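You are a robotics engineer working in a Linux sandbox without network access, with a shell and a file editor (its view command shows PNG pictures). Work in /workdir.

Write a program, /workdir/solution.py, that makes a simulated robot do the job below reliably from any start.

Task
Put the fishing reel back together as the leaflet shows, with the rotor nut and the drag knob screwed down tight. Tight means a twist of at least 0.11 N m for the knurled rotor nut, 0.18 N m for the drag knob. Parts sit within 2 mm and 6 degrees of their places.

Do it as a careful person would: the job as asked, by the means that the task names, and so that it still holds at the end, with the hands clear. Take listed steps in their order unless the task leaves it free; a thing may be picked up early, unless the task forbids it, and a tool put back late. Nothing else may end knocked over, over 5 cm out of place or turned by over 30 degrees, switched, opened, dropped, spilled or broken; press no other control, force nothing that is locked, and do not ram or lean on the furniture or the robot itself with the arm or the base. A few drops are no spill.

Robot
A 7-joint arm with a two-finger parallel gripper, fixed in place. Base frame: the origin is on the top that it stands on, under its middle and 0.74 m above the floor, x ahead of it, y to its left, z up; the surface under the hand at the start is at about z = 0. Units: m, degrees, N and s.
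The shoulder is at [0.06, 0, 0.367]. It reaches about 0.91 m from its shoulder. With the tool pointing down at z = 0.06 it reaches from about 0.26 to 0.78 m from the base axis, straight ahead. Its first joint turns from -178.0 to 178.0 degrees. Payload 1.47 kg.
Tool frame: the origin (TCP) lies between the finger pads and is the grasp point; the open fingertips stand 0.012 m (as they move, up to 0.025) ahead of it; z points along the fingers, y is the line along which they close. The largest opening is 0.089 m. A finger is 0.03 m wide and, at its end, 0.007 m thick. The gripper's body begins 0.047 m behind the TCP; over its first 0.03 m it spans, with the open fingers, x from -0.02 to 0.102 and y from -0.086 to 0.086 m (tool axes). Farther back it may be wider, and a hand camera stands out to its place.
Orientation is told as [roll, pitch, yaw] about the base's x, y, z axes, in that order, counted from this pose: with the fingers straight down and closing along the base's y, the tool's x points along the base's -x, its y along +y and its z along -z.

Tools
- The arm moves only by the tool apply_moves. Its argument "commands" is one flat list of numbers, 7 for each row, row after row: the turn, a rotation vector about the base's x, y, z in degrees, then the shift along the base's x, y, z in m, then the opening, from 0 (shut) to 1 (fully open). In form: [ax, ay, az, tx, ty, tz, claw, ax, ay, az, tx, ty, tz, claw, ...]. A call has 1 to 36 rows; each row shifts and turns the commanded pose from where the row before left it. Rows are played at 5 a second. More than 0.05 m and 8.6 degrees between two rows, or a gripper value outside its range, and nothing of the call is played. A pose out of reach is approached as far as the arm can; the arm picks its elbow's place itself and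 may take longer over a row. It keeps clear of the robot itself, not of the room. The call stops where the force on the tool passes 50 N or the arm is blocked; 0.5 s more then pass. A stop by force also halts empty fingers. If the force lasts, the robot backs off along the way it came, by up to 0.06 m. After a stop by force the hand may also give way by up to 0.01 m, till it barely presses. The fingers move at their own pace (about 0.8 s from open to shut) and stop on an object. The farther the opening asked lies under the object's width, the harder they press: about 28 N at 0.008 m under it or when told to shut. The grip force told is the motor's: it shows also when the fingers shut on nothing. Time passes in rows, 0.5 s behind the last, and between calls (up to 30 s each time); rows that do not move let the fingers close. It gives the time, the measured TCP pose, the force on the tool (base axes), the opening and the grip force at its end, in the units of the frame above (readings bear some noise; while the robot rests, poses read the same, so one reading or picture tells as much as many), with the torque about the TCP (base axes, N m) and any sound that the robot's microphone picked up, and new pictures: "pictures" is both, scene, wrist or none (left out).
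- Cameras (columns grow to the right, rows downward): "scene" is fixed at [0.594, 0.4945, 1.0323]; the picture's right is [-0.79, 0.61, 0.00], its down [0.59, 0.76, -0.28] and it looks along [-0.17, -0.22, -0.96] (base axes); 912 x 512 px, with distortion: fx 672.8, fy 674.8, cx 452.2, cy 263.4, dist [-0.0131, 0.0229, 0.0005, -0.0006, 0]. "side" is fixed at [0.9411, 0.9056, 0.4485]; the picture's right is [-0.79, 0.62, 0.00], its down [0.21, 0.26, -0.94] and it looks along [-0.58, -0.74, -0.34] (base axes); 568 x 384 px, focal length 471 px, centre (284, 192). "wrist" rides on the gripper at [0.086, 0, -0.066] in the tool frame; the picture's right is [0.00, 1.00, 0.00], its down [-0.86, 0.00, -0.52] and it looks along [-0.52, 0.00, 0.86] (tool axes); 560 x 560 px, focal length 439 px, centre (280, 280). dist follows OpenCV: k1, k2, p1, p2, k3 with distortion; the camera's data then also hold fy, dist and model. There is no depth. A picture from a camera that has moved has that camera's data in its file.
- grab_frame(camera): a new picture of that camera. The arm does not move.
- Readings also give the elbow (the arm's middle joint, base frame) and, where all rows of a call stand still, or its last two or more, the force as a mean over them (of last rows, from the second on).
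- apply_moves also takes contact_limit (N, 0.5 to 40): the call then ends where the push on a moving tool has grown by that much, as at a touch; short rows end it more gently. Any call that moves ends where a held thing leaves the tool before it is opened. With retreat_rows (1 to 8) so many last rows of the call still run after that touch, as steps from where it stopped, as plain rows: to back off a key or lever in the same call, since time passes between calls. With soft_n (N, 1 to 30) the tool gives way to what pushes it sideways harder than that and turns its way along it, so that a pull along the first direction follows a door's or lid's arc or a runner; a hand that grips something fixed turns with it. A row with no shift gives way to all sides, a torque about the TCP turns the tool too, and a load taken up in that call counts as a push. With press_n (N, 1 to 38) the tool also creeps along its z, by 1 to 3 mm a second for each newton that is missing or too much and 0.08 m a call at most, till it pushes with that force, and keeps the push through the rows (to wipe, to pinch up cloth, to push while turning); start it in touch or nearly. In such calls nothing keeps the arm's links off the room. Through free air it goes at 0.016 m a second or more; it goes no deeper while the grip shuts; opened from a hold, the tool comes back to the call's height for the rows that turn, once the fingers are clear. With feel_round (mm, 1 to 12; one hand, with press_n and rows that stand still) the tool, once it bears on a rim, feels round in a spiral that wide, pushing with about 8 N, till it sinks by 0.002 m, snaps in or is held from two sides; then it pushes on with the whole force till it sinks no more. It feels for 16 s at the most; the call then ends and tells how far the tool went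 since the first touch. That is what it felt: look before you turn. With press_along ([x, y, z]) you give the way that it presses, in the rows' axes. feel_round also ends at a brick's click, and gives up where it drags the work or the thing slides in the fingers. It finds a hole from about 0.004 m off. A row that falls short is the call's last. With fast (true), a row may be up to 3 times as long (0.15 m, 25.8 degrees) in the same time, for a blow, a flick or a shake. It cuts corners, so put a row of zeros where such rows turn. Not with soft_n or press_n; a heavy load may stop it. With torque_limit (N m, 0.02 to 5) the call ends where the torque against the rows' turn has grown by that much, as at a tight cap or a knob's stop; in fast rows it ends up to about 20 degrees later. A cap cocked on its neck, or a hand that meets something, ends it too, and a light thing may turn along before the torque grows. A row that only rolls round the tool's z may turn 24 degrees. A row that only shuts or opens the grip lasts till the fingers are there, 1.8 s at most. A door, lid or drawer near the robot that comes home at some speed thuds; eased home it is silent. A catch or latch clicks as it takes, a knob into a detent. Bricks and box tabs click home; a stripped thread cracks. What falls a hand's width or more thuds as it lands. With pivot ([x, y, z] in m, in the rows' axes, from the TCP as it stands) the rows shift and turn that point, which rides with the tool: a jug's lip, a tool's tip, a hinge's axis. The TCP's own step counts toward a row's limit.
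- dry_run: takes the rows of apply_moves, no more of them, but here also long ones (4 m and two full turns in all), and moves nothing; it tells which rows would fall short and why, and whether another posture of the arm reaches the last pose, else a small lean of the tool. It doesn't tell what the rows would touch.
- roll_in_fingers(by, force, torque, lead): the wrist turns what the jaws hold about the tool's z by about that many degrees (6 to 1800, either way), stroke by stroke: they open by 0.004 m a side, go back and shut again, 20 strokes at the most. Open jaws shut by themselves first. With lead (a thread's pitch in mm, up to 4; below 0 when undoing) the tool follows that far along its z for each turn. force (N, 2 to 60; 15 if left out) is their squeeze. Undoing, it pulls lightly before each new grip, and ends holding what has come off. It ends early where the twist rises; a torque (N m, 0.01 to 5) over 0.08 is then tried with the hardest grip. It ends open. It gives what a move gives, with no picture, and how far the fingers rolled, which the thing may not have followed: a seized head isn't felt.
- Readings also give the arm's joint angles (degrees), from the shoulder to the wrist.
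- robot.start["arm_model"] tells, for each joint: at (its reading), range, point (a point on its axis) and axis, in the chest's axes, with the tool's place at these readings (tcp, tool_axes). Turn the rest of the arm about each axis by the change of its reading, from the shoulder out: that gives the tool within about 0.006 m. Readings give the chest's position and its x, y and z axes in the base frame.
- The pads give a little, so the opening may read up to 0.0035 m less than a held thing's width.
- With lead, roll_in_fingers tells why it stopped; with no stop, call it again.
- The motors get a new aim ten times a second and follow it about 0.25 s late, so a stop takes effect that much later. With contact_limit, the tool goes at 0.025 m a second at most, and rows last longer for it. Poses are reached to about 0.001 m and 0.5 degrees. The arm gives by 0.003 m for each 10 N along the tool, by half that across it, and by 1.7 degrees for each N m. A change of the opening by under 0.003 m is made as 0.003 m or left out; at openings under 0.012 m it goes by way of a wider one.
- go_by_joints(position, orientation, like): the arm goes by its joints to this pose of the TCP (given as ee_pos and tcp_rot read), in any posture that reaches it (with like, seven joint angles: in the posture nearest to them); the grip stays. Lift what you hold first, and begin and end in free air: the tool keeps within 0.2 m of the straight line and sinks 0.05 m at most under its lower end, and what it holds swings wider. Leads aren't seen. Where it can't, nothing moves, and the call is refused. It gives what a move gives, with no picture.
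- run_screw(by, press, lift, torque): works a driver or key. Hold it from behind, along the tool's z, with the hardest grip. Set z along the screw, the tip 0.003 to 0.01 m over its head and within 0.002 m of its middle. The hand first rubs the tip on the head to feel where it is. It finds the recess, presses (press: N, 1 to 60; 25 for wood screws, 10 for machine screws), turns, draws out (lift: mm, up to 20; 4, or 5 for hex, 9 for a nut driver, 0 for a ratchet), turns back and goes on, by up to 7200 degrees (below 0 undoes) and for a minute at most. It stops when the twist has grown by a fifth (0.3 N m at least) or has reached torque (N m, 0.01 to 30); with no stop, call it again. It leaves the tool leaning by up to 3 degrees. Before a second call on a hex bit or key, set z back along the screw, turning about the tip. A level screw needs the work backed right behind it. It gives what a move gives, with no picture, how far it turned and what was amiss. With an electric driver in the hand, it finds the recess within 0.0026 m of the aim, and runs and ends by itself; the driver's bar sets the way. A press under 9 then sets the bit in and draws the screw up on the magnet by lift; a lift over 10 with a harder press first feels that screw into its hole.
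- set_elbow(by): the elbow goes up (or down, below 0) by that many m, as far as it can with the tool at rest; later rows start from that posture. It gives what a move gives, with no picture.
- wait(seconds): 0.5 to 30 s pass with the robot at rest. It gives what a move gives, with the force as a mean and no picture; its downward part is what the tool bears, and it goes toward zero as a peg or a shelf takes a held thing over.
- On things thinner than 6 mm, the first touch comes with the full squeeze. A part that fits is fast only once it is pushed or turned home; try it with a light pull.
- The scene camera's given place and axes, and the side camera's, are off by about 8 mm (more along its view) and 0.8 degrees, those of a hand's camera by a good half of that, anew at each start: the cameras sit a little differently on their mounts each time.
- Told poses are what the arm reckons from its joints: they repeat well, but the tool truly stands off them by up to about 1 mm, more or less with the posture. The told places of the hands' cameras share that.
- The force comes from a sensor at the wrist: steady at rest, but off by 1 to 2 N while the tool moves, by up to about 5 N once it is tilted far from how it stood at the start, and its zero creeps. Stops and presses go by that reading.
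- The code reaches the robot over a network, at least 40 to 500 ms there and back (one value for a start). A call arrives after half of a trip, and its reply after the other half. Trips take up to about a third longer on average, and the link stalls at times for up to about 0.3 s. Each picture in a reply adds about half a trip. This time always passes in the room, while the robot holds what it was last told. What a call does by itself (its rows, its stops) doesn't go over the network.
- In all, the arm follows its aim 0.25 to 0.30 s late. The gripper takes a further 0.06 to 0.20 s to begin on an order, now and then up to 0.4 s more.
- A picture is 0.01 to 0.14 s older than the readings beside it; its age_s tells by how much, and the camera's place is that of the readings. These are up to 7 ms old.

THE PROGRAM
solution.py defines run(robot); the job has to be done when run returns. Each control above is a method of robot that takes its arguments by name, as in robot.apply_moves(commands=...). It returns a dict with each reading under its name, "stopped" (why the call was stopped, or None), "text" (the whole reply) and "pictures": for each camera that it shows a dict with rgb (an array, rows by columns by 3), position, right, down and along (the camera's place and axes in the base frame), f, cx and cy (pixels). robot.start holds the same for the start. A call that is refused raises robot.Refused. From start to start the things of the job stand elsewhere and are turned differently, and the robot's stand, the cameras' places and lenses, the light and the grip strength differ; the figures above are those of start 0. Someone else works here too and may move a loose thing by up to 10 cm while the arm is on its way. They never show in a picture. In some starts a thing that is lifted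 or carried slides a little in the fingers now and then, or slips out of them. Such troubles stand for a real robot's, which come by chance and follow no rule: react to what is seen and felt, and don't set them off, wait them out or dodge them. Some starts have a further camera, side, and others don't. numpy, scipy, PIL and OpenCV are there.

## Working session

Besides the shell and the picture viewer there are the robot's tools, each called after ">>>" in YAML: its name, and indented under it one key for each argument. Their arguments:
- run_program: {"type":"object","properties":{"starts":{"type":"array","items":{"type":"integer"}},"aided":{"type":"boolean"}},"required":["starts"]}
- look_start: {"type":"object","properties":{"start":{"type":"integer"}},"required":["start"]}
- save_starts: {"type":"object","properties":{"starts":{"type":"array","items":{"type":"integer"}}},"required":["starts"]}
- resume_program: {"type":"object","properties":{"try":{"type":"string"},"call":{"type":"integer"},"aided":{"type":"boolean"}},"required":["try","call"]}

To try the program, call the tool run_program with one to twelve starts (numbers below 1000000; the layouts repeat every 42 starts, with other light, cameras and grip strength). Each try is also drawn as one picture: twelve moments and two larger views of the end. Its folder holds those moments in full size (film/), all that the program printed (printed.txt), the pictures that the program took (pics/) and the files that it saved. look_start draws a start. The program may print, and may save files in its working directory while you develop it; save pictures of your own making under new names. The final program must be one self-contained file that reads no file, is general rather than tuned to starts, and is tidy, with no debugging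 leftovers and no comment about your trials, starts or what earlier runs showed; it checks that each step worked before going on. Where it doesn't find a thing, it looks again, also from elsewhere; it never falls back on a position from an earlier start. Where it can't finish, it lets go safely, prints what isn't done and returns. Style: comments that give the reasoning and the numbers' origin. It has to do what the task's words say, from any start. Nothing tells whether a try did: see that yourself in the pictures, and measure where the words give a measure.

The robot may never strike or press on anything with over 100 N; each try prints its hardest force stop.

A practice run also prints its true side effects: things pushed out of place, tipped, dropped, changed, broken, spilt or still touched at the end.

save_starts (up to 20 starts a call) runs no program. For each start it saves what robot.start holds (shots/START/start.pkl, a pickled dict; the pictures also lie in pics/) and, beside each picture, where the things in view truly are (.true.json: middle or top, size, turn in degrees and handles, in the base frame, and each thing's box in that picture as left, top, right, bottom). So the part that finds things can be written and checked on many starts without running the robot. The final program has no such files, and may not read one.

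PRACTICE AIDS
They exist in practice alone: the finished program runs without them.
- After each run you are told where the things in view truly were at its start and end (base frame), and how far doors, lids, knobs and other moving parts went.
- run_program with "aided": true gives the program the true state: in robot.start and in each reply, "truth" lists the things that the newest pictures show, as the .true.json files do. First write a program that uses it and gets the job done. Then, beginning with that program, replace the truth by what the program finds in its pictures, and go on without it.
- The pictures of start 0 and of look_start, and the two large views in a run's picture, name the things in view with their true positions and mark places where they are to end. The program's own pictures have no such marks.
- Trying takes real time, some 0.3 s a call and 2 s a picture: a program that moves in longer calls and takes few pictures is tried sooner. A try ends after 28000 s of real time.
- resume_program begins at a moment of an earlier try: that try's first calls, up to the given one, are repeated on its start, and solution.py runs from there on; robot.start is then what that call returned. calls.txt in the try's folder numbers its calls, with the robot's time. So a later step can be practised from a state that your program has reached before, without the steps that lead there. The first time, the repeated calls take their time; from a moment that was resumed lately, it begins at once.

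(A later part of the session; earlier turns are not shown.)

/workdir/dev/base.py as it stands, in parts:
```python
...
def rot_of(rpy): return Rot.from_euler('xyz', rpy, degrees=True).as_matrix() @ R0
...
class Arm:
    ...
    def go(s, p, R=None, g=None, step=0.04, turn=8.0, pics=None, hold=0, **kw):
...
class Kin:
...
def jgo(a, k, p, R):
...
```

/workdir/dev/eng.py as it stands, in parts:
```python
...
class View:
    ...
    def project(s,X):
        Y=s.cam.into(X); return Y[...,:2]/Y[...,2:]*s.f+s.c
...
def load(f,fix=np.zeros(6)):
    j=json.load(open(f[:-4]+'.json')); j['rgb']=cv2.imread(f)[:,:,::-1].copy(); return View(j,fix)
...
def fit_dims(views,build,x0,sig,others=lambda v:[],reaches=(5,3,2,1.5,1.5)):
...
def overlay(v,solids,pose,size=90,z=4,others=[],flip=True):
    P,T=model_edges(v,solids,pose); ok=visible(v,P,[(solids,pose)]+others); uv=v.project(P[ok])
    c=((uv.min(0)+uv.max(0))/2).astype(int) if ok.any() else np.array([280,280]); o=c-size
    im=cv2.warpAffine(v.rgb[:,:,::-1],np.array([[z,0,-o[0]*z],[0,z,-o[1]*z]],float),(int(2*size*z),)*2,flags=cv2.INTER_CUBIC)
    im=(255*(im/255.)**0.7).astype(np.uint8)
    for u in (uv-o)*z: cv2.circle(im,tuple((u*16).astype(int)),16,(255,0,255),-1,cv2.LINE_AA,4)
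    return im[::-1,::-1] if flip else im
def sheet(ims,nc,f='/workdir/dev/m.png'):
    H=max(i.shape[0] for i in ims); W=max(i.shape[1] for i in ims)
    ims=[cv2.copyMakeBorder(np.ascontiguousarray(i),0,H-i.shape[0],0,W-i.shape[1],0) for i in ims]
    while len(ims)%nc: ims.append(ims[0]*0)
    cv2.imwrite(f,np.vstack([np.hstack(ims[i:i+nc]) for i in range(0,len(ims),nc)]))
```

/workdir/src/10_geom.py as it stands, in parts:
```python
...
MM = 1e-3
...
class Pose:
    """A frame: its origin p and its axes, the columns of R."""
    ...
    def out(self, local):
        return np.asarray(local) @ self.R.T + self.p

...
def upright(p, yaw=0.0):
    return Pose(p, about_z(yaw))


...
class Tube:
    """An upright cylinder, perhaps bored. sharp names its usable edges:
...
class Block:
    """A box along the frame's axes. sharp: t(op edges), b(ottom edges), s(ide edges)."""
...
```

>>> run_program:
  starts: [0]
  aided: true

```text
start 0: the program ran to its end; ended at 166 s after 85 calls; force stops 0; side effects: none; picture: runs/007_start0/film.png
truly, at the start (base frame, m): reel rotor middle [0.507, 0.344, 0.021], turned 81.0 degrees; click gear middle [0.675, 0.376, 0.004], turned 101.0 degrees; reel spool middle [0.138, 0.258, 0.023], turned -60.0 degrees; fiber drag washer middle [0.642, 0.132, 0.02], turned -156.0 degrees; steel drag washer middle [0.69, 0.153, 0.02], turned -156.0 degrees; knurled rotor nut middle [0.57, 0.108, 0.006], turned -123.0 degrees; drag knob middle [0.37, 0.201, 0.011], turned 40.0 degrees; leaflet middle [0.627, -0.05, 0.133], turned -175.0 degrees
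truly, at the end (base frame, m): reel rotor middle [0.507, 0.344, 0.021], turned 81.0 degrees; click gear middle [0.675, 0.376, 0.004], turned 101.0 degrees; reel spool middle [0.138, 0.258, 0.023], turned -60.0 degrees; fiber drag washer middle [0.642, 0.132, 0.02], turned -156.0 degrees; steel drag washer middle [0.69, 0.153, 0.02], turned -156.0 degrees; knurled rotor nut middle [0.57, 0.108, 0.006], turned -123.0 degrees; drag knob middle [0.37, 0.201, 0.011], turned 40.0 degrees; washer rest middle [0.666, 0.142, 0.009], turned -156.0 degrees
r_width: 0.0889
gripper_force: 0.0
joint angles: [30.3, 77.0, 1.0, 20.1, 2.8, 86.4, 40.1]
elbow: [0.3159, 0.1508, 0.3819]
out of reach, approached as far as the arm can: row 3 (row 3: the arm is stretched; short by 0.006 m and 8.0 degrees)
joints allow a turn about the tool's z of: [140.0, -220.0]
chest position: [0.0, 0.0, 0.367]
chest axes: [[1.0, 0.0, 0.0], [0.0, 1.0, 0.0], [0.0, 0.0, 1.0]]
off [-0.0102  0.0009 -0.0001] time_s: 62.4
ee_pos: [0.6794, 0.1534, 0.1999]
tcp_rot: [-1.1, -20.3, -134.8]
force: [0.4, 0.0, -0.5]
torque: [-0.01, 0.06, -0.01]
gripper_width: 0.0889
gripper_force: 0.1
joint angles: [16.5, 72.8, 4.6, 21.4, -12.7, 104.3, -27.6]
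elbow: [0.3418, 0.0881, 0.404]
out of reach, approached as far as the arm can: row 6 (row 6: the arm is stretched; short by 0.004 m and 6.0 degrees)
joints allow a turn about the tool's z of: [210.0, -150.0]
chest position: [0.0, 0.0, 0.367]
chest axes: [[1.0, 0.0, 0.0], [0.0, 1.0, 0.0], [0.0, 0.0, 1.0]]
off [-0.0113  0.0005  0.1088] time_s: 63.5
ee_pos: [0.6783, 0.153, 0.19]
tcp_rot: [-1.2, -20.6, -136.3]
force: [0.3, 0.2, -0.1]
torque: [-0.03, 0.04, 0.0]
gripper_width: 0.0889
gripper_force: 0.1
joint angles: [16.9, 71.0, 1.3, 26.3, -9.2, 101.6, -26.4]
elbow: [0.3411, 0.086, 0.4131]
out of reach, approached as far as the arm can: row 1 (row 1: the arm is stretched; short by 0.03 m and 5.0 degrees)
joints allow a turn about the tool's z of: [210.0, -150.0]
chest position: [0.0, 0.0, 0.367]
chest axes: [[1.0, 0.0, 0.0], [0.0, 1.0, 0.0], [0.0, 0.0, 1.0]]
off [-0.0119 -0.0004 -0.0101] time_s: 64.6
ee_pos: [0.6777, 0.1521, 0.1899]
tcp_rot: [-1.2, -20.6, -137.3]
force: [0.4, -0.1, -0.7]
torque: [-0.01, 0.08, -0.01]
gripper_width: 0.0889
gripper_force: 0.0
joint angles: [16.7, 71.0, 1.3, 26.5, -9.0, 101.7, -25.5]
elbow: [0.3411, 0.086, 0.4131]
out of reach, approached as far as the arm can: row 1 (row 1: the arm is stretched; short by 0.005 m and 6.0 degrees)
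joints allow a turn about the tool's z of: [210.0, -150.0]
chest position: [0.0, 0.0, 0.367]
chest axes: [[1.0, 0.0, 0.0], [0.0, 1.0, 0.0], [0.0, 0.0, 1.0]]
jgo [ 40.  43.  -0.  75.  -0.  61. -12.] 0.0 [39.5, 43.2, 0.8, 75.7, -0.5, 61.0, -11.8] 142.4 [-0.0008 -0.0001  0.    ] None
0.0889
jgo [ 40.  43.  -0.  75.  -0.  61. -12.] 0.0 [39.4, 43.3, 0.8, 75.7, -0.6, 60.9, -11.7] 146.7 [ 0.      0.     -0.0001] None
0.0293
jgo [40. 43. -0. 75. -0. 61. 78.] 0.0 [40.8, 43.4, -1.1, 75.5, 0.7, 61.0, 77.6] 152.6 [ 0.0002  0.     -0.0005] None
0.0293
0.0
0.0129
0.0449
0.062
```

```bash
cd /workdir && python3 dev/cal.py runs/007_start0; ls runs/007_start0/pics/*.png | xargs -n1 basename | tr '\n' ' '; cat > dev/m3.py <<'E'
exec(open('/workdir/dev/eng.py').read())
c=np.r_[np.array([1.79,3.69,2.08])/1000,np.radians([-0.315,0.222,0.283])]
W=[load(f,c) for f in sorted(glob.glob('runs/007_start0/pics/*wrist.png'))[1:]]
def rotor(x,y,yaw,d,h,bore,y0,y1,w,H):
    return [Tube(d,0,h,0,'tbh',bore),Block((-w,w),(y0,y1),(0,H),0,'ts'),Block((-w,w),(-y1,-y0),(0,H),0,'ts'),Block((-w,w),(-y0,y0),(0,8),0)],upright([x*MM,y*MM,0],yaw)
s,p=fit_dims(W[0:5],rotor,dict(x=499.3,y=344.6,yaw=-8.8,d=46,h=13,bore=10,y0=33,y1=40,w=7,H=42),{})
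ims=[overlay(v,s,p,140,1.6) for v in W[0:5]]
def gear(x,y,d,h,bore): return [Tube(d,0,h,0,'th',bore)],upright([x*MM,y*MM,0])
s,p=fit_dims(W[5:8],gear,dict(x=675,y=376,d=22,h=8,bore=7),{})
ims+=[overlay(v,s,p,56,4) for v in W[5:8]]
def rest(x,y,yaw,d,h,bore,L,Wd,hb,rl,rw,sp): return [Tube(d,18,h,0,'th',bore,at=(sp,0)),Tube(d,18,h,0,'th',bore,at=(-sp,0)),Block((-L,L),(-Wd,Wd),(0,hb),0,'t'),Block((sp-rw,sp+rw),(-rl,rl),(hb,18),0,'t'),Block((-sp-rw,-sp+rw),(-rl,rl),(hb,18),0,'t')],upright([x*MM,y*MM,0],yaw)
s,p=fit_dims(W[8:12],rest,dict(x=666,y=142.3,yaw=-156,d=25,h=21,bore=7,L=45,Wd=22,hb=10,rl=18,rw=5,sp=26),{})
ims+=[overlay(v,s,p,140,1.6) for v in W[8:12]]
sheet(ims,4)
s,p=fit_dims(W[12:15],gear,dict(x=570,y=108,d=21,h=11,bore=10),{})
ims=[overlay(v,s,p,56,4) for v in W[12:15]]
def knob(x,y,yaw,d,z0,z1,L,w,H): return [Tube(d,z0,z1,0,'tb'),Block((-L,L),(-w,w),(z1,H),0,'t')],upright([x*MM,y*MM,0],yaw)
s,p=fit_dims(W[15:19],knob,dict(x=370,y=201,yaw=40,d=42,z0=6,z1=10,L=19,w=5,H=22),{})
ims+=[overlay(v,s,p,75,3) for v in W[15:19]]
def spool(x,y,d,H,zl,dr,zr,bore,ds,zs): return [Tube(d,zl,H,0,'th',dr),Tube(50,zr,zl,0,'',dr),Tube(50,zs,zr,0,'h',bore),Tube(ds,0,zs,0,'sb',bore)],upright([x*MM,y*MM,0])
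s,p=fit_dims(W[19:23],spool,dict(x=138,y=258,d=54,H=45,zl=43,dr=28,zr=32,bore=7,ds=57,zs=24),{})
ims+=[overlay(v,s,p,112,2) for v in W[19:23]]
sheet(ims,4,'dev/m2.png')
E
python3 dev/m3.py
```

```text
354 median 0.6656659531851231 c mm [1.58 3.74 2.09] deg [-0.2    0.242  0.325]
sd [0.085 0.183 0.196 0.034 0.025 0.03 ]
000_scene.png 000_side.png 000_wrist.png 003_wrist.png 007_wrist.png 011_wrist.png 015_wrist.png 019_wrist.png 023_wrist.png 027_wrist.png 031_wrist.png 035_wrist.png 039_wrist.png 043_wrist.png 046_wrist.png 051_wrist.png 055_wrist.png 059_wrist.png 063_wrist.png 067_wrist.png 071_wrist.png 075_wrist.png 080_wrist.png 083_wrist.png 087_wrist.png 091_wrist.png 096_wrist.png 097_side.png 099_wrist.png 101_side.png 103_wrist.png 104_side.png 105_wrist.png 107_wrist.png 108_wrist.png 109_wrist.png {'x': 499.11, 'y': 344.75, 'yaw': -8.76, 'd': 47.83, 'h': 13.09, 'bore': 10.46, 'y0': 33.38, 'y1': 40.27, 'w': 7.57, 'H': 42.08} med 0.4
{'x': 674.23, 'y': 375.36, 'd': 22.03, 'h': 8.53, 'bore': 6.12} med 0.21
{'x': 666.01, 'y': 141.86, 'yaw': -155.95, 'd': 25.03, 'h': 22.02, 'bore': 6.97, 'L': 44.7, 'Wd': 21.99, 'hb': 10.62, 'rl': 19.55, 'rw': 5.73, 'sp': 26.01} med 0.2
{'x': 569.96, 'y': 107.42, 'd': 20.56, 'h': 12.36, 'bore': 10.31} med 0.35
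{'x': 370.33, 'y': 201.07, 'yaw': 40.19, 'd': 41.67, 'z0': 7.12, 'z1': 11.34, 'L': 17.86, 'w': 4.88, 'H': 22.38} med 0.22
{'x': 137.86, 'y': 258.02, 'd': 56.74, 'H': 45.28, 'zl': 43.0, 'dr': 29.3, 'zr': 34.41, 'bore': 6.82, 'ds': 57.26, 'zs': 24.0} med 0.32
```

View /workdir/dev/m.png

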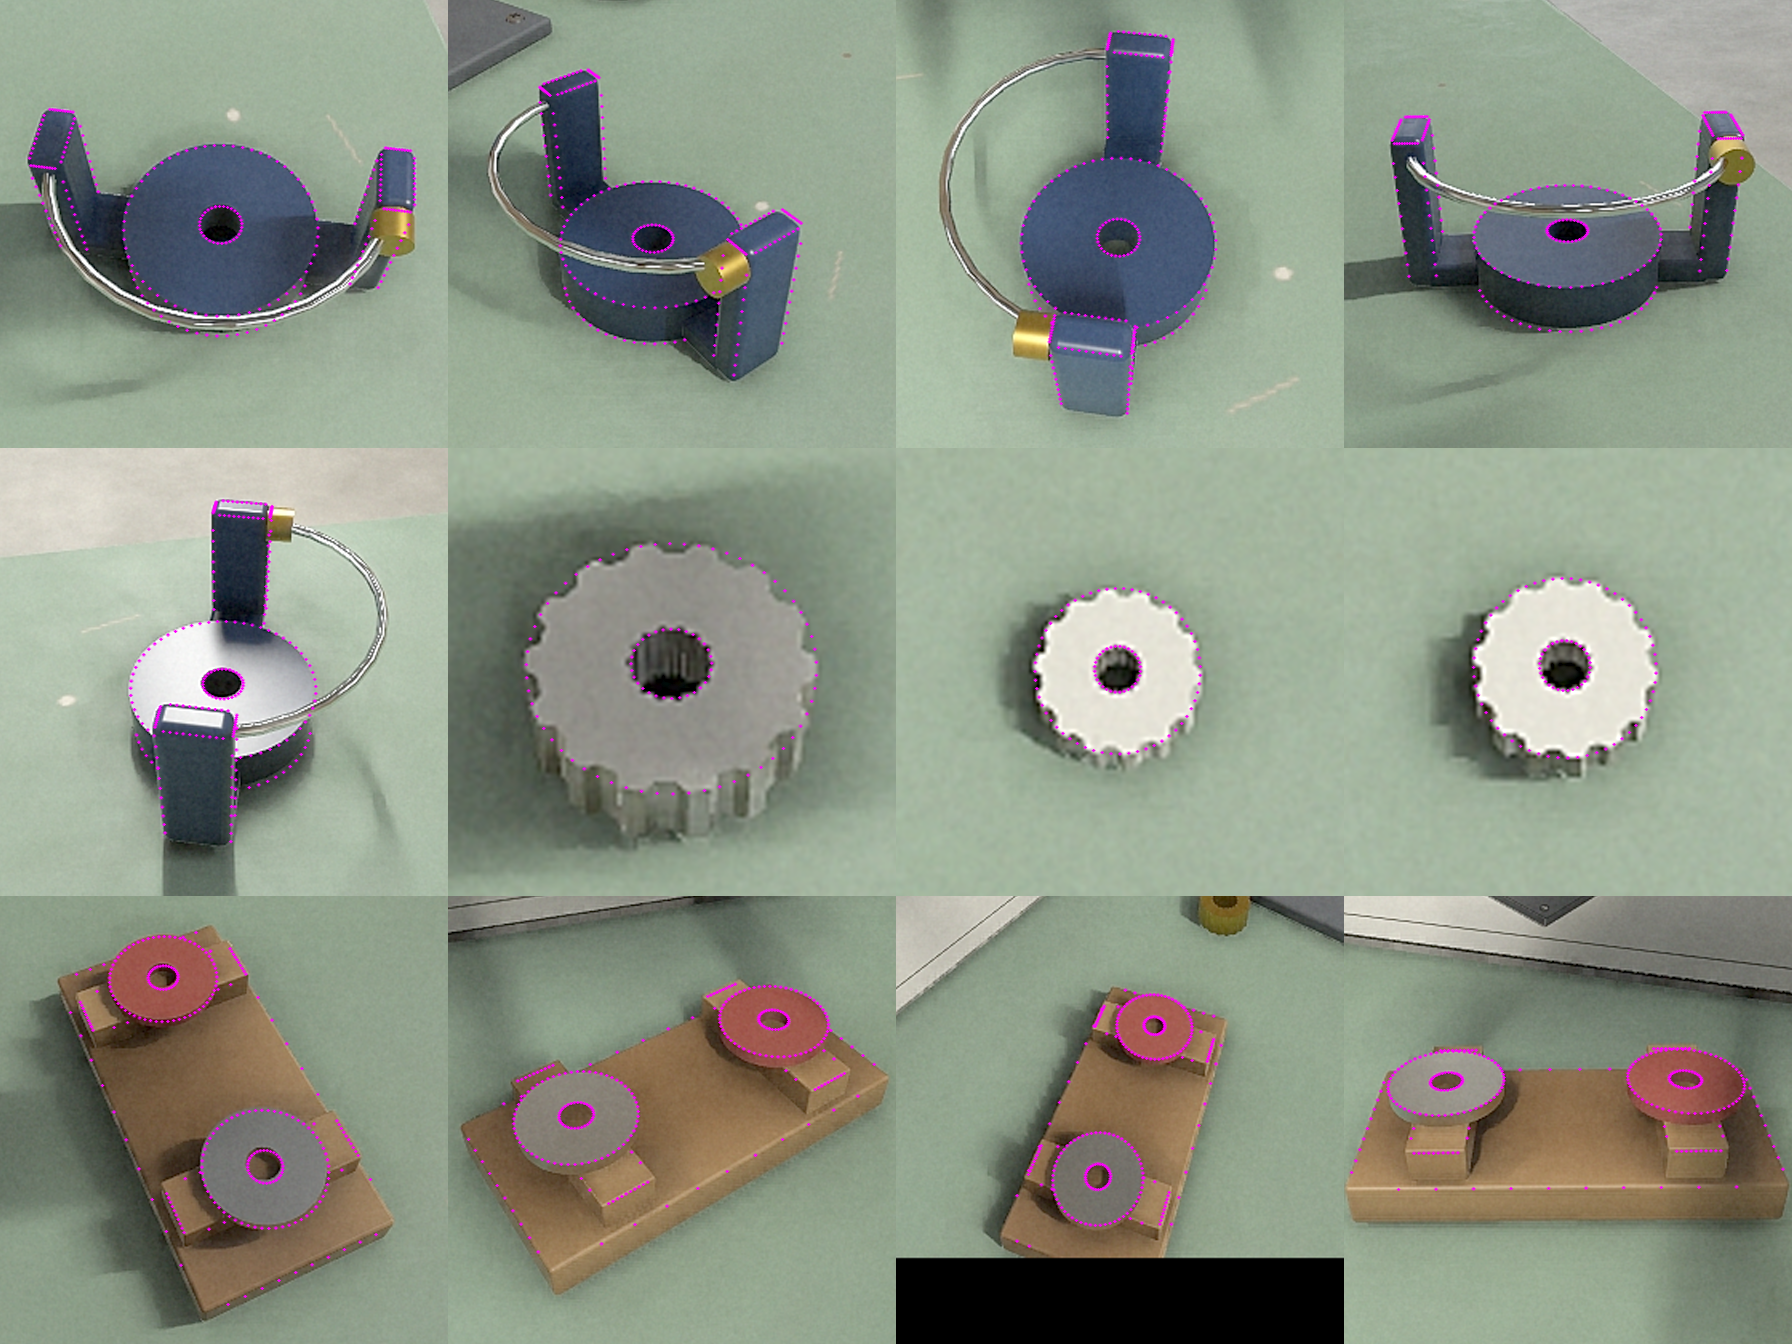

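View /workdir/dev/m2.png

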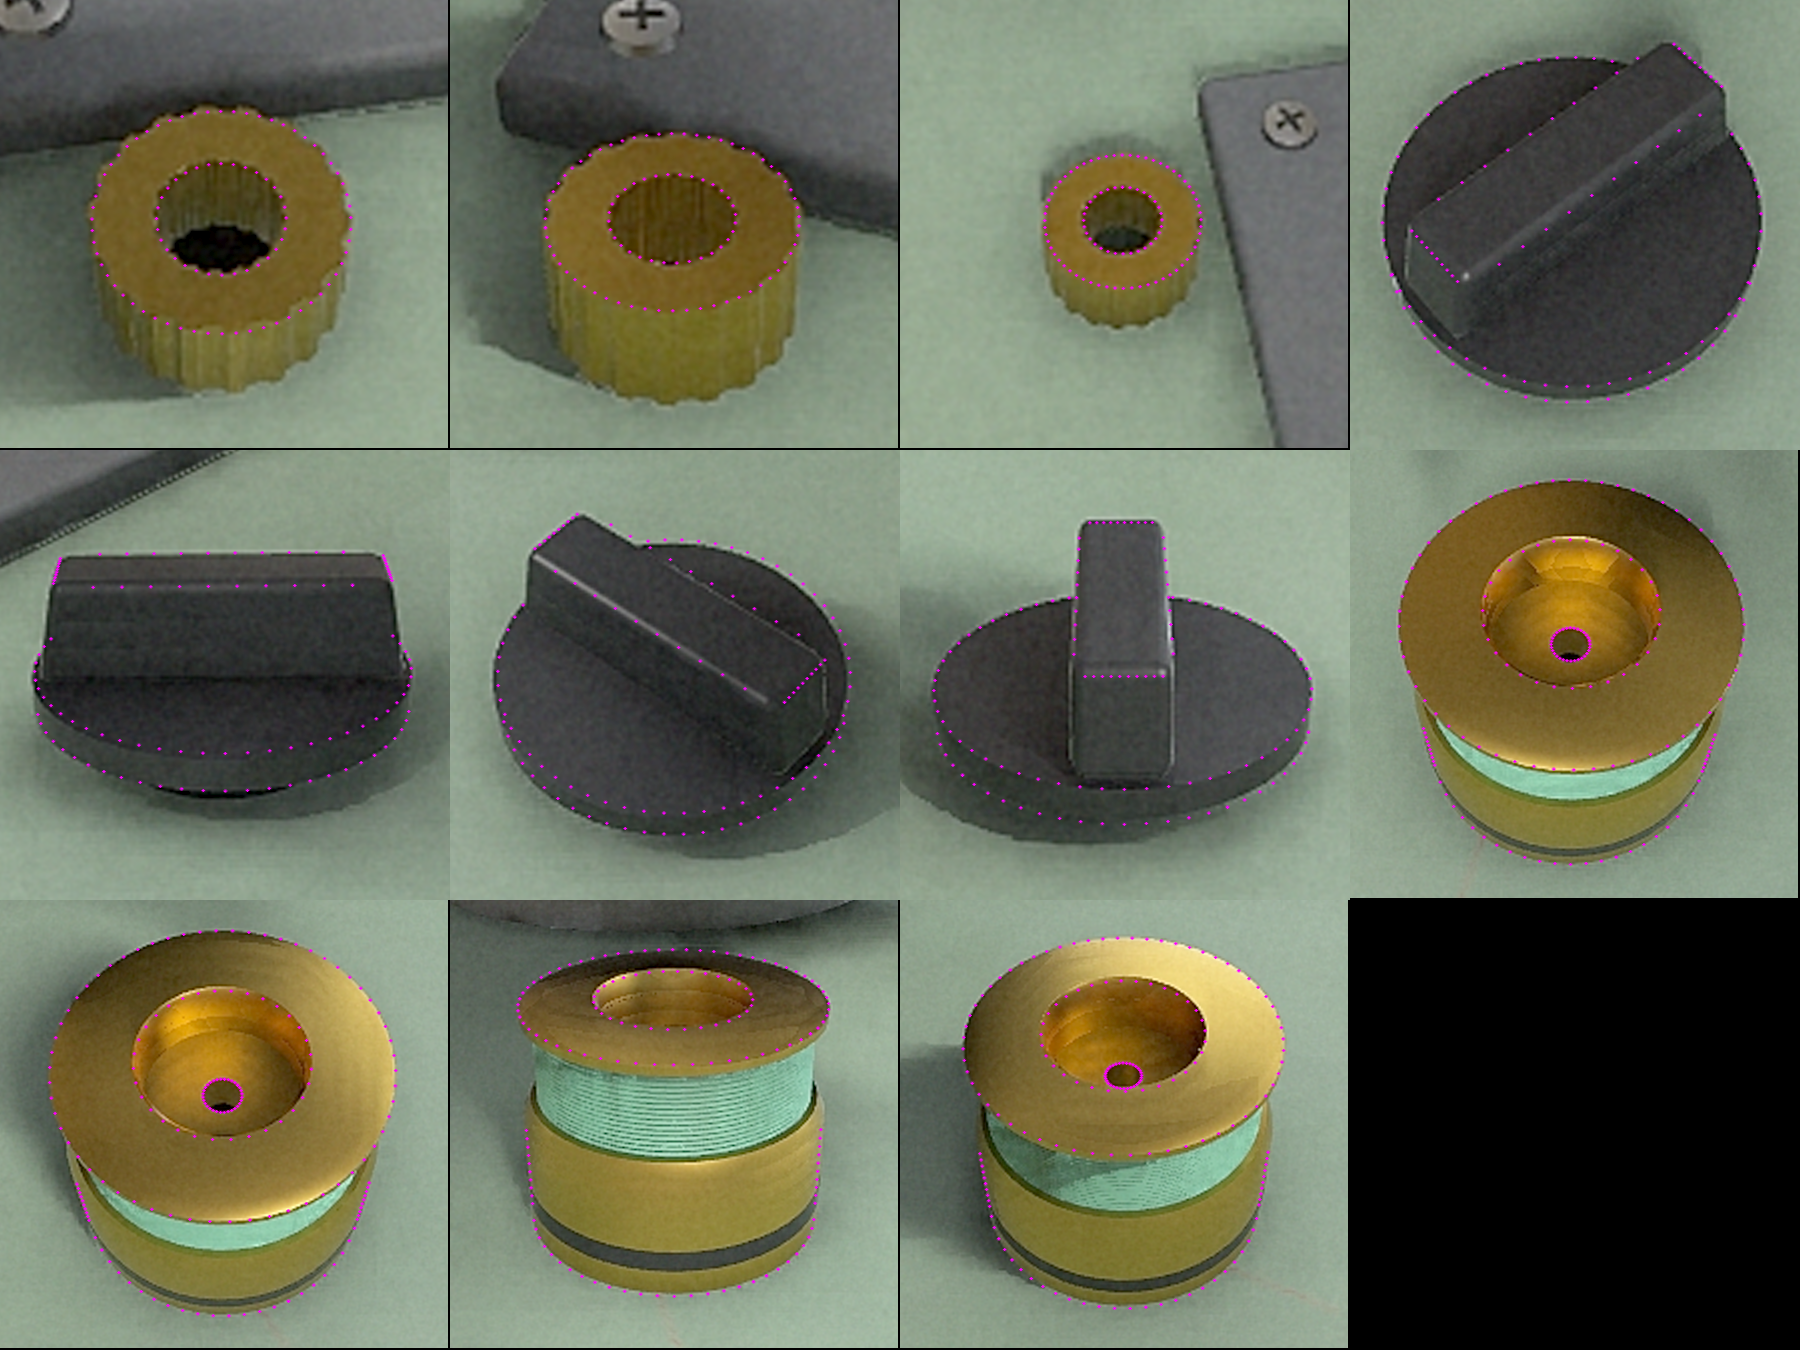

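```bash
cd /workdir
cat > dev/m4.py <<'E'
exec(open('/workdir/dev/eng.py').read())
from base import rot_of
ims=[]
for n,yaw in (('097',232),('101',232),('104',142)):
    v=load(f'runs/007_start0/pics/{n}_side.png'); T=Pose([0.56,0.42,0.2],rot_of([0,0,yaw]))
    z=3; o=v.project(T.out([0,0,-0.1]))-[95,115]
    im=cv2.warpAffine(v.rgb[:,:,::-1],np.array([[z,0,-o[0]*z],[0,z,-o[1]*z]],float),(190*z,230*z),flags=cv2.INTER_CUBIC)
    im=(255*(im/255.)**0.7).astype(np.uint8)
    for zz in np.arange(-0.22,0.03,0.02):
        for a in np.arange(-0.12,0.121,0.02):
            X=T.out([0,a,zz] if yaw==232 else [a,0,zz]); u=(v.project(X)-o)*z
            cv2.circle(im,tuple(u.astype(int)),3 if abs(a)<1e-6 or abs(zz)<1e-6 else 1,(255,0,255),-1)
    ims.append(im)
ims+=[cv2.imread(f'runs/007_start0/pics/{n}_wrist.png') for n in ('096','099','105')]
sheet(ims,3)
E
PYTHONPATH=dev python3 dev/m4.py
```

```text
Traceback (most recent call last):
  File "/workdir/dev/m4.py", line 1, in <module>
    exec(open('/workdir/dev/eng.py').read())
    ~~~~^^^^^^^^^^^^^^^^^^^^^^^^^^^^^^^^^^^^
  File "<string>", line 1, in <module>
  File "<string>", line 1, in <module>
ModuleNotFoundError: No module named 'cv2'
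```

View /workdir/dev/m.png

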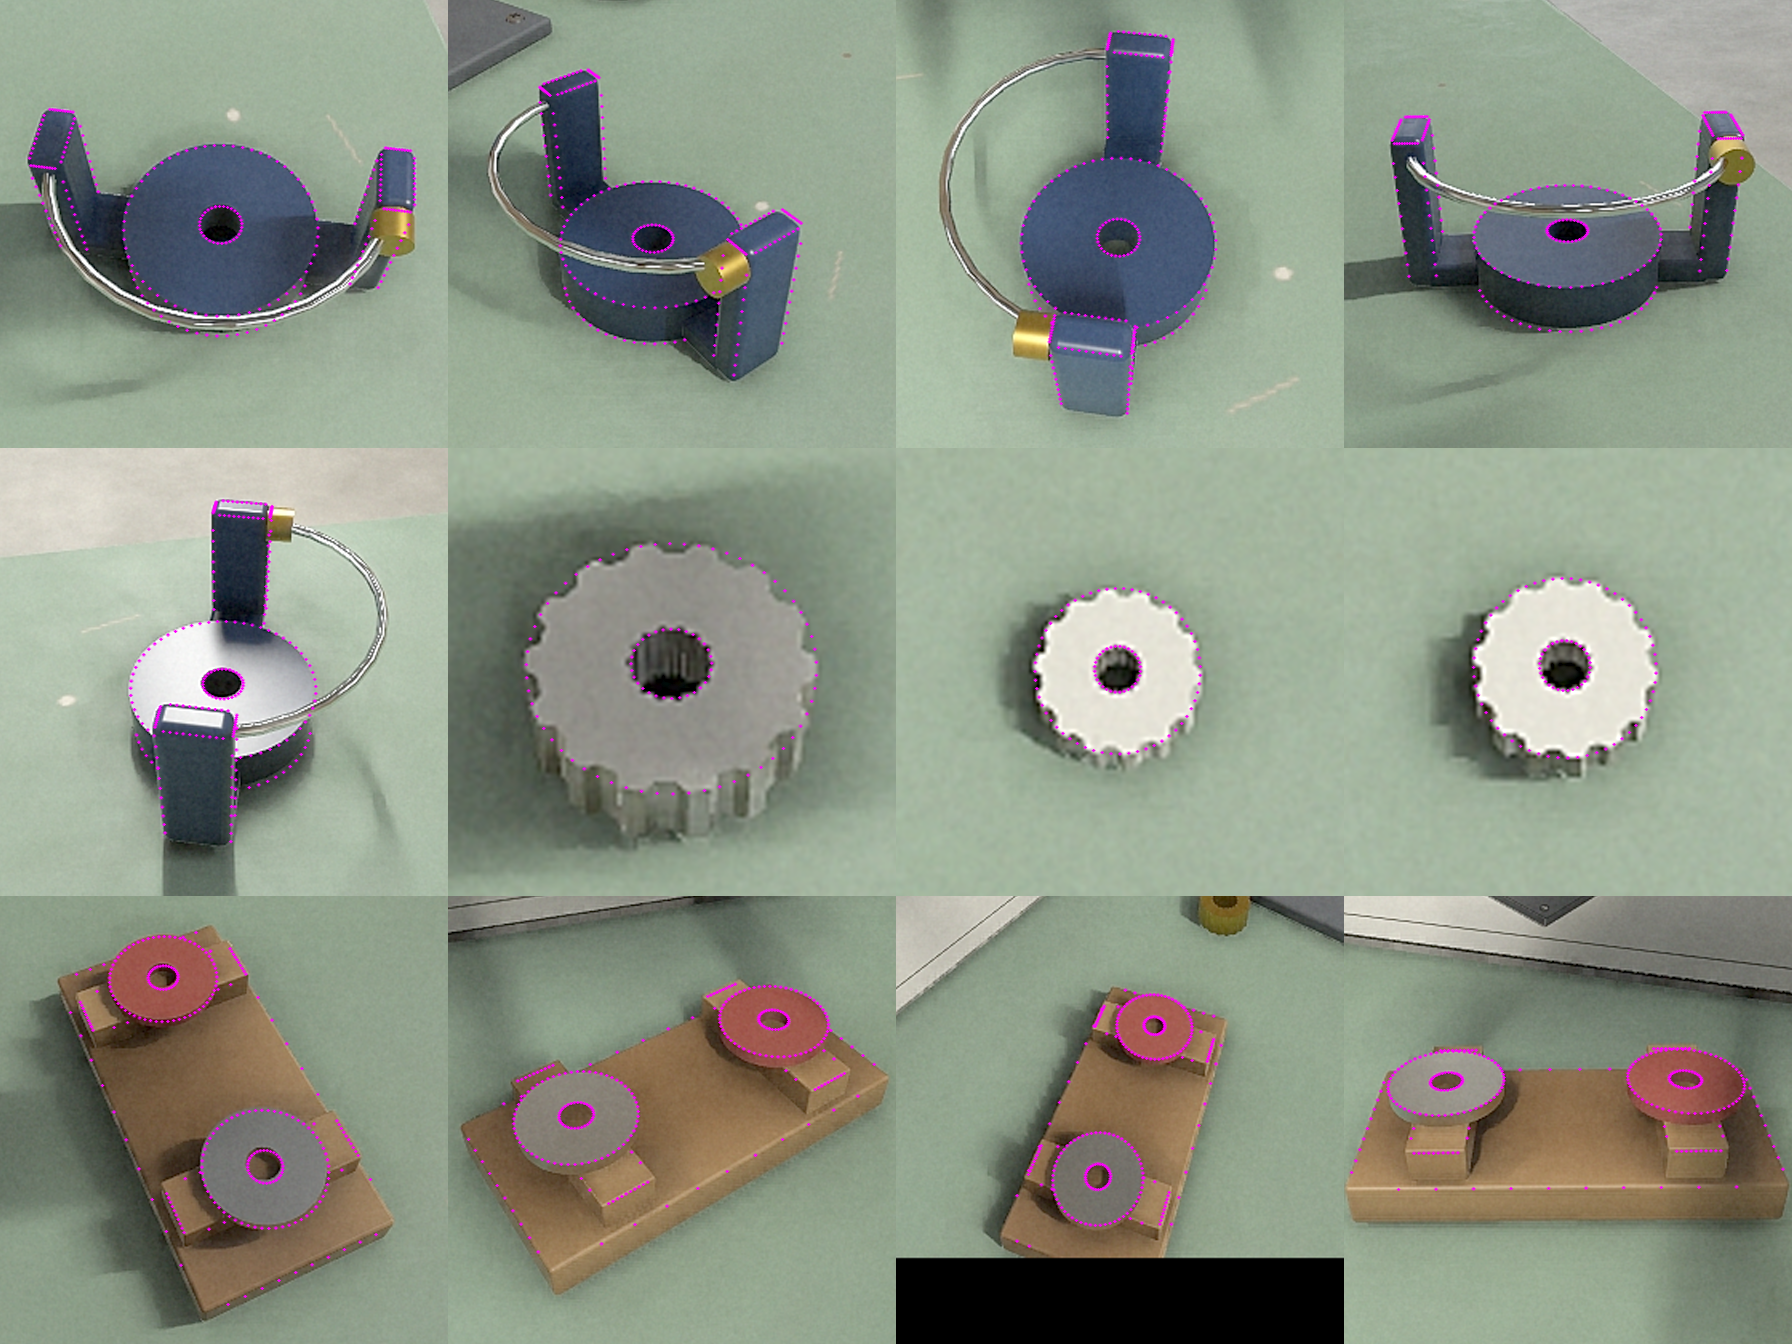

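```bash
cd /workdir && python3 dev/m4.py
```

```text
(no output)
```

View /workdir/dev/m.png

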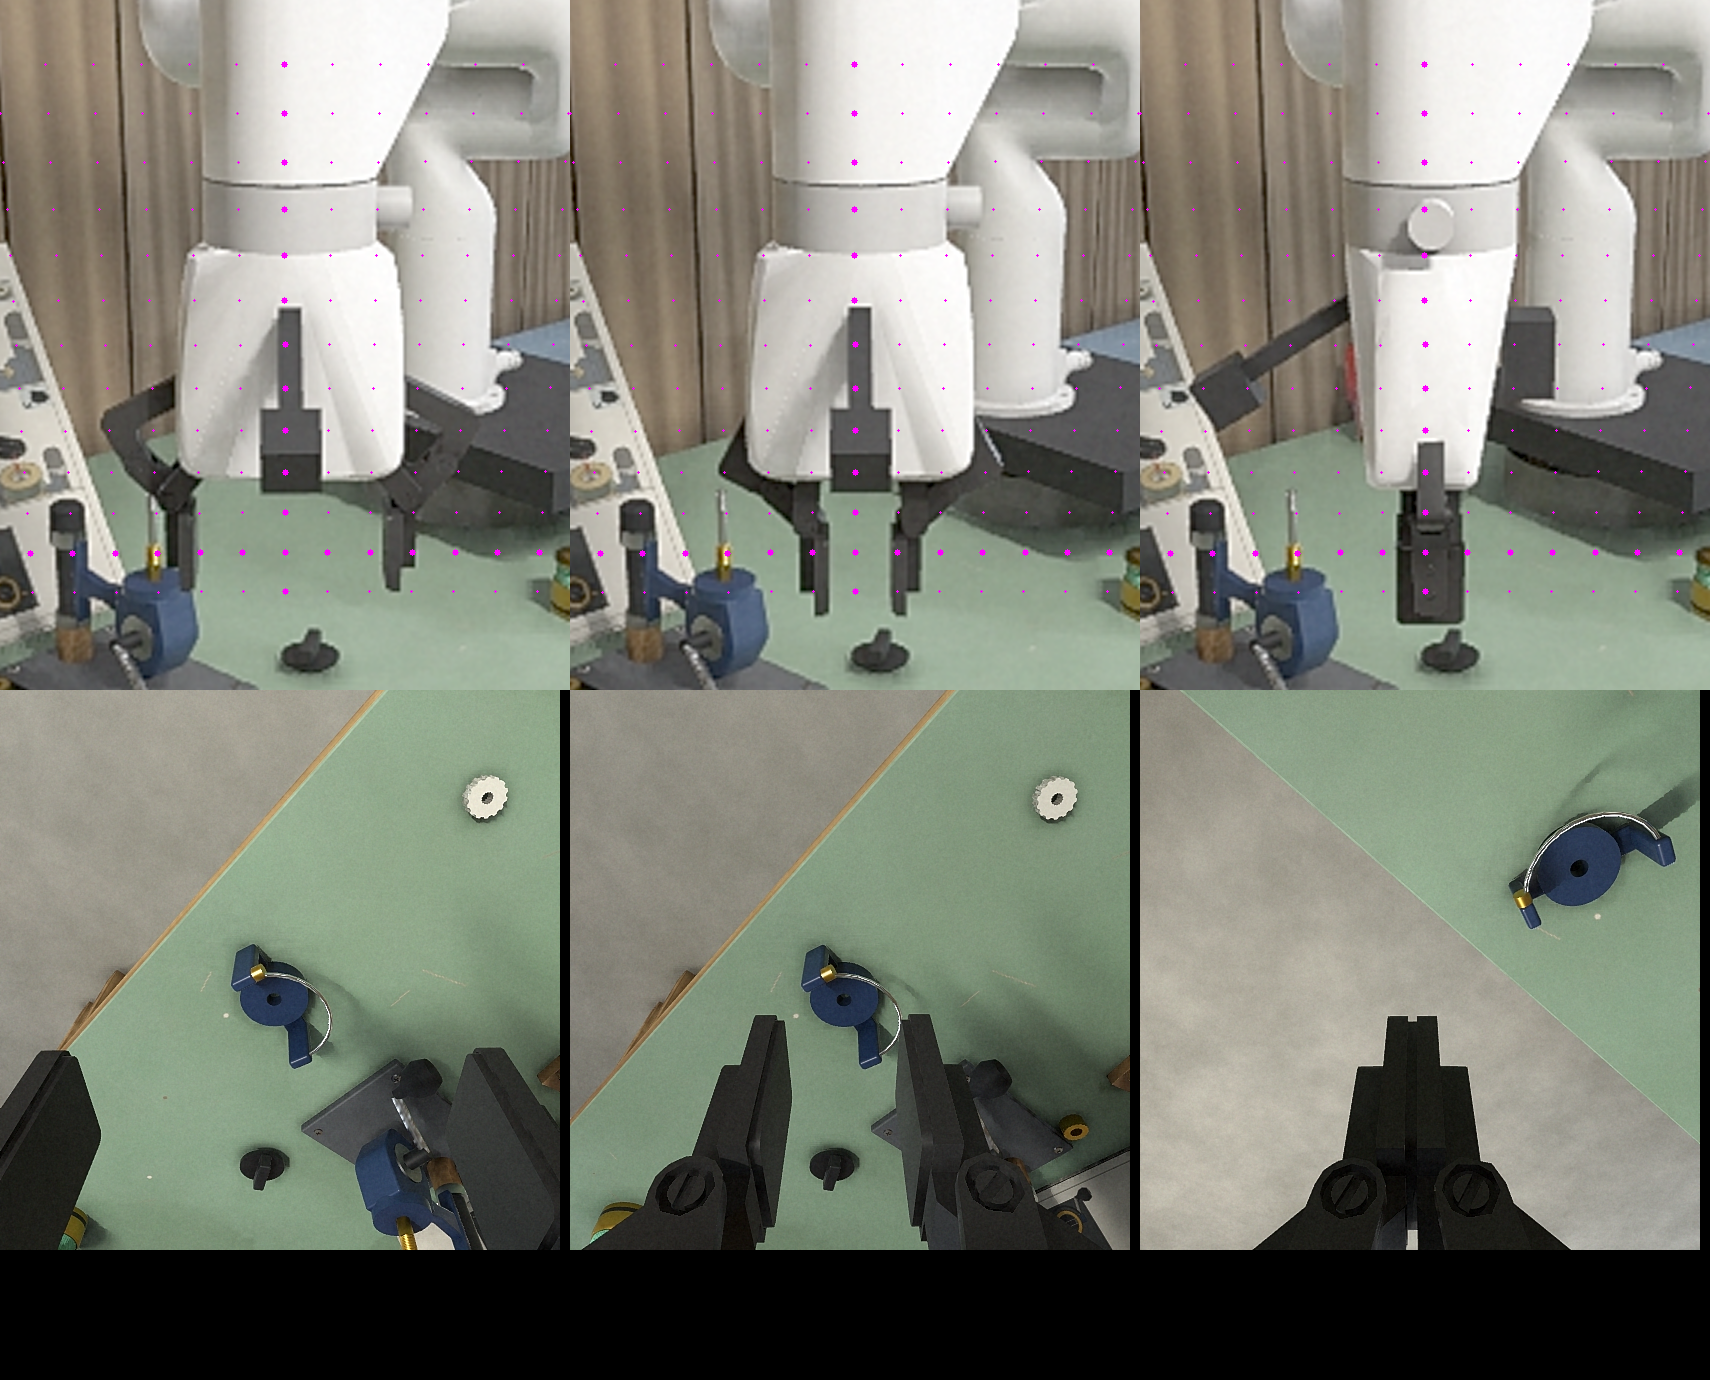

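```bash
cd /workdir
cat >> dev/base.py <<'E'
def tip(w): 
    c=(0.035465-(0.0889-w)/2)/0.055; return 0.012+0.055*np.sqrt(1-c*c)-0.042039
def show(tag,r,a=None):
    t=[l for l in r['text'].split('\n') if l.split(':')[0] not in ('time_s','ee_pos','tcp_rot','force','torque','gripper_width','gripper_force','joint angles','elbow','chest position','chest axes')]
    print(tag,r['time_s'],r['ee_pos'],r['tcp_rot'],'F',r['force'],'T',r['torque'],'w',r['gripper_width'],r['gripper_force'],r['stopped'],t)
def sync(a):
    a.p=np.array(a.last['ee_pos']); a.R=rot_of(a.last['tcp_rot'])
def grip(a,w,hold=4,pics=None):
    a.g=w/0.0889
    a.last=a.r.apply_moves(commands=[0,0,0,0,0,0,a.g]*hold,**({'pictures':pics} if pics else {})); show('grip',a.last)
def rel(a,d,n=1,hold=0,rot=(0,0,0),tag='rel',**kw):
    a.last=a.r.apply_moves(commands=[float(x) for x in list(np.array(rot)/n)+list(np.array(d)/n)+[a.g]]*n+[0,0,0,0,0,0,a.g]*hold,**kw); show(tag,a.last); sync(a)
def exact(a,p,R=None,n=2,pics=None):
    R=a.R if R is None else R
    a.go(p,R,hold=1)
    for i in range(n):
        sync(a); e=np.array(p)-a.p; er=Rot.from_matrix(R@a.R.T).as_rotvec(degrees=True)
        print('  err',(e*1000).round(1),er.round(2))
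        a.go(p,R,hold=1,pics=pics if i==n-1 else None)
    sync(a); print('  err',((np.array(p)-a.p)*1000).round(1),Rot.from_matrix(R@a.R.T).as_rotvec(degrees=True).round(2))
S=np.array([0.48735,0.18355,0])
E
cat > dev/e1.py <<'E'
def run(robot):
    a = Arm(robot); k = Kin(robot.start)
    jgo(a,k,[0.4991,0.3447,0.2],rot_of([0,0,171.24]))
    exact(a,[0.4991,0.34475,0.08]); exact(a,[0.4991,0.34475,0.036],n=1,pics='wrist')
    grip(a,0.07,pics='wrist')
    a.go([0.4991,0.34475,0.22],hold=3); show('up',a.last)
    exact(a,S+[0,0,0.2],rot_of([0,0,-80.95]),pics='wrist'); show('over',a.last)
    rel(a,[0,0,-0.08],n=20,contact_limit=4,pictures='wrist')
    rel(a,[0,0,0],n=3)
    grip(a,0.0889)
    a.go(S+[0,0,0.22],hold=2,pics='wrist')
    # nut
    a.go([0.57,0.1074,0.22],rot_of([0,0,180]),g=0.033/0.0889)
    exact(a,[0.56996,0.1074,0.05]); 
    rel(a,[0,0,-0.03],n=15,contact_limit=3); rel(a,[0,0,0],n=3); rel(a,[0,0,0.002]); 
    grip(a,0.012,pics='wrist')
    a.go([0.57,0.1074,0.22],hold=3)
    exact(a,S+[0,0,0.185],rot_of([0,0,-80.95]),pics='wrist'); show('over',a.last)
    rel(a,[0,0,-0.06],n=20,contact_limit=3,pictures='wrist')
    rel(a,[0,0,0],n=3)
E
cat dev/base.py dev/e1.py > solution.py
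```

```text
(no output)
```

>>> run_program:
  starts: [0]
  aided: true

```text
start 0: the program ran to its end; ended at 60 s after 29 calls; force stops 0; side effects: reel rotor is still touched; picture: runs/008_start0/film.png
truly, at the start (base frame, m): reel rotor middle [0.507, 0.344, 0.021], turned 81.0 degrees; click gear middle [0.675, 0.376, 0.004], turned 101.0 degrees; reel spool middle [0.138, 0.258, 0.023], turned -60.0 degrees; fiber drag washer middle [0.642, 0.132, 0.02], turned -156.0 degrees; steel drag washer middle [0.69, 0.153, 0.02], turned -156.0 degrees; knurled rotor nut middle [0.57, 0.108, 0.006], turned -123.0 degrees; drag knob middle [0.37, 0.201, 0.011], turned 40.0 degrees; leaflet middle [0.627, -0.05, 0.133], turned -175.0 degrees
truly, at the end (base frame, m): reel rotor middle [0.486, 0.192, 0.113], turned -171.0 degrees; click gear middle [0.675, 0.376, 0.004], turned 101.0 degrees; reel spool middle [0.138, 0.258, 0.023], turned -60.0 degrees; fiber drag washer middle [0.642, 0.132, 0.02], turned -156.0 degrees; steel drag washer middle [0.69, 0.153, 0.02], turned -156.0 degrees; knurled rotor nut middle [0.57, 0.108, 0.006], turned -123.0 degrees; drag knob middle [0.37, 0.201, 0.011], turned 40.0 degrees; washer rest middle [0.666, 0.142, 0.009], turned -156.0 degrees; leaflet middle [0.627, -0.05, 0.133], turned -175.0 degrees
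] w 0.0823 28.3 None ['mean force: [-0.56, -0.05, 0.51]', "joints allow a turn about the tool's z of: [290.0, -140.0]"]
grip 28.6 [0.4872, 0.1841, 0.1283] [-0.1, 0.0, -80.7] F [-0.3, 0.3, 0.1] T [-0.05, -0.04, 0.02] w 0.0889 0.1 None ['mean force: [-0.27, 0.21, 0.12]', "joints allow a turn about the tool's z of: [290.0, -140.0]"]
  err [-0.3  0.6  0.1] [ 0.2 -0.1 -0. ]
  err [-0.3  0.8 -0.3] [ 0.2 -0.1 -0. ]
  err [-0.2 -0.9 -0.2] [-0.2  0.2 -0. ]
rel 40.9 [0.57, 0.1081, 0.0329] [-0.1, 0.2, -180.0] F [-0.2, 0.3, 0.5] T [-0.07, -0.01, 0.01] w 0.0331 0.1 stopped in row 11: the force on the tool changed by as much as was asked; the commanded pose now lies on the row's line, as far along as the tool got ["joints allow a turn about the tool's z of: [200.0, -230.0]", "stopped in row 11: the force on the tool changed by as much as was asked; the commanded pose now lies on the row's line, as far along as the tool got"]
rel 42.2 [0.57, 0.1081, 0.0329] [-0.2, 0.2, -180.0] F [0.0, 0.2, 0.3] T [-0.04, 0.0, 0.01] w 0.0331 0.1 None ['mean force: [-0.26, 0.21, 0.45]', "joints allow a turn about the tool's z of: [200.0, -230.0]"]
rel 43.1 [0.5698, 0.1079, 0.035] [-0.2, 0.2, -180.0] F [-0.1, 0.0, 0.0] T [-0.01, -0.02, 0.01] w 0.0331 0.1 None ["joints allow a turn about the tool's z of: [200.0, -230.0]"]
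grip 45.1 [0.5704, 0.108, 0.0361] [-0.1, 0.3, -180.0] F [0.3, 0.0, 2.4] T [-0.04, -0.04, 0.0] w 0.0121 0.0 None ['mean force: [0.15, -0.02, 1.96]', "joints allow a turn about the tool's z of: [200.0, -230.0]"]
  err [ 0.9 -1.   0.2] [-0.11  0.08 -0.05]
  err [-0.1  0.4  0.2] [ 0.34 -0.25 -0.05]
  err [-0.5 -0.2  0.2] [-0.11  0.08  0.05]
over 53.3 [0.4878, 0.1837, 0.1848] [0.1, 0.1, -81.0] F [-0.1, 0.1, -0.1] T [-0.02, -0.01, 0.0] w 0.0121 0.0 None ["joints allow a turn about the tool's z of: [260.0, -140.0]"]
rel 58.4 [0.487, 0.1839, 0.1291] [0.1, 0.1, -81.0] F [0.0, -0.2, 0.0] T [0.0, 0.0, 0.01] w 0.0121 0.1 stopped in row 20: the force on the tool changed by as much as was asked; the commanded pose now lies on the row's line, as far along as the tool got ["joints allow a turn about the tool's z of: [290.0, -140.0]", "stopped in row 20: the force on the tool changed by as much as was asked; the commanded pose now lies on the row's line, as far along as the tool got"]
rel 59.8 [0.487, 0.184, 0.1291] [0.1, 0.1, -81.0] F [0.0, -0.1, -0.1] T [0.01, 0.01, 0.01] w 0.0121 0.0 None ['mean force: [-0.07, -0.13, -0.09]', "joints allow a turn about the tool's z of: [290.0, -140.0]"]
```

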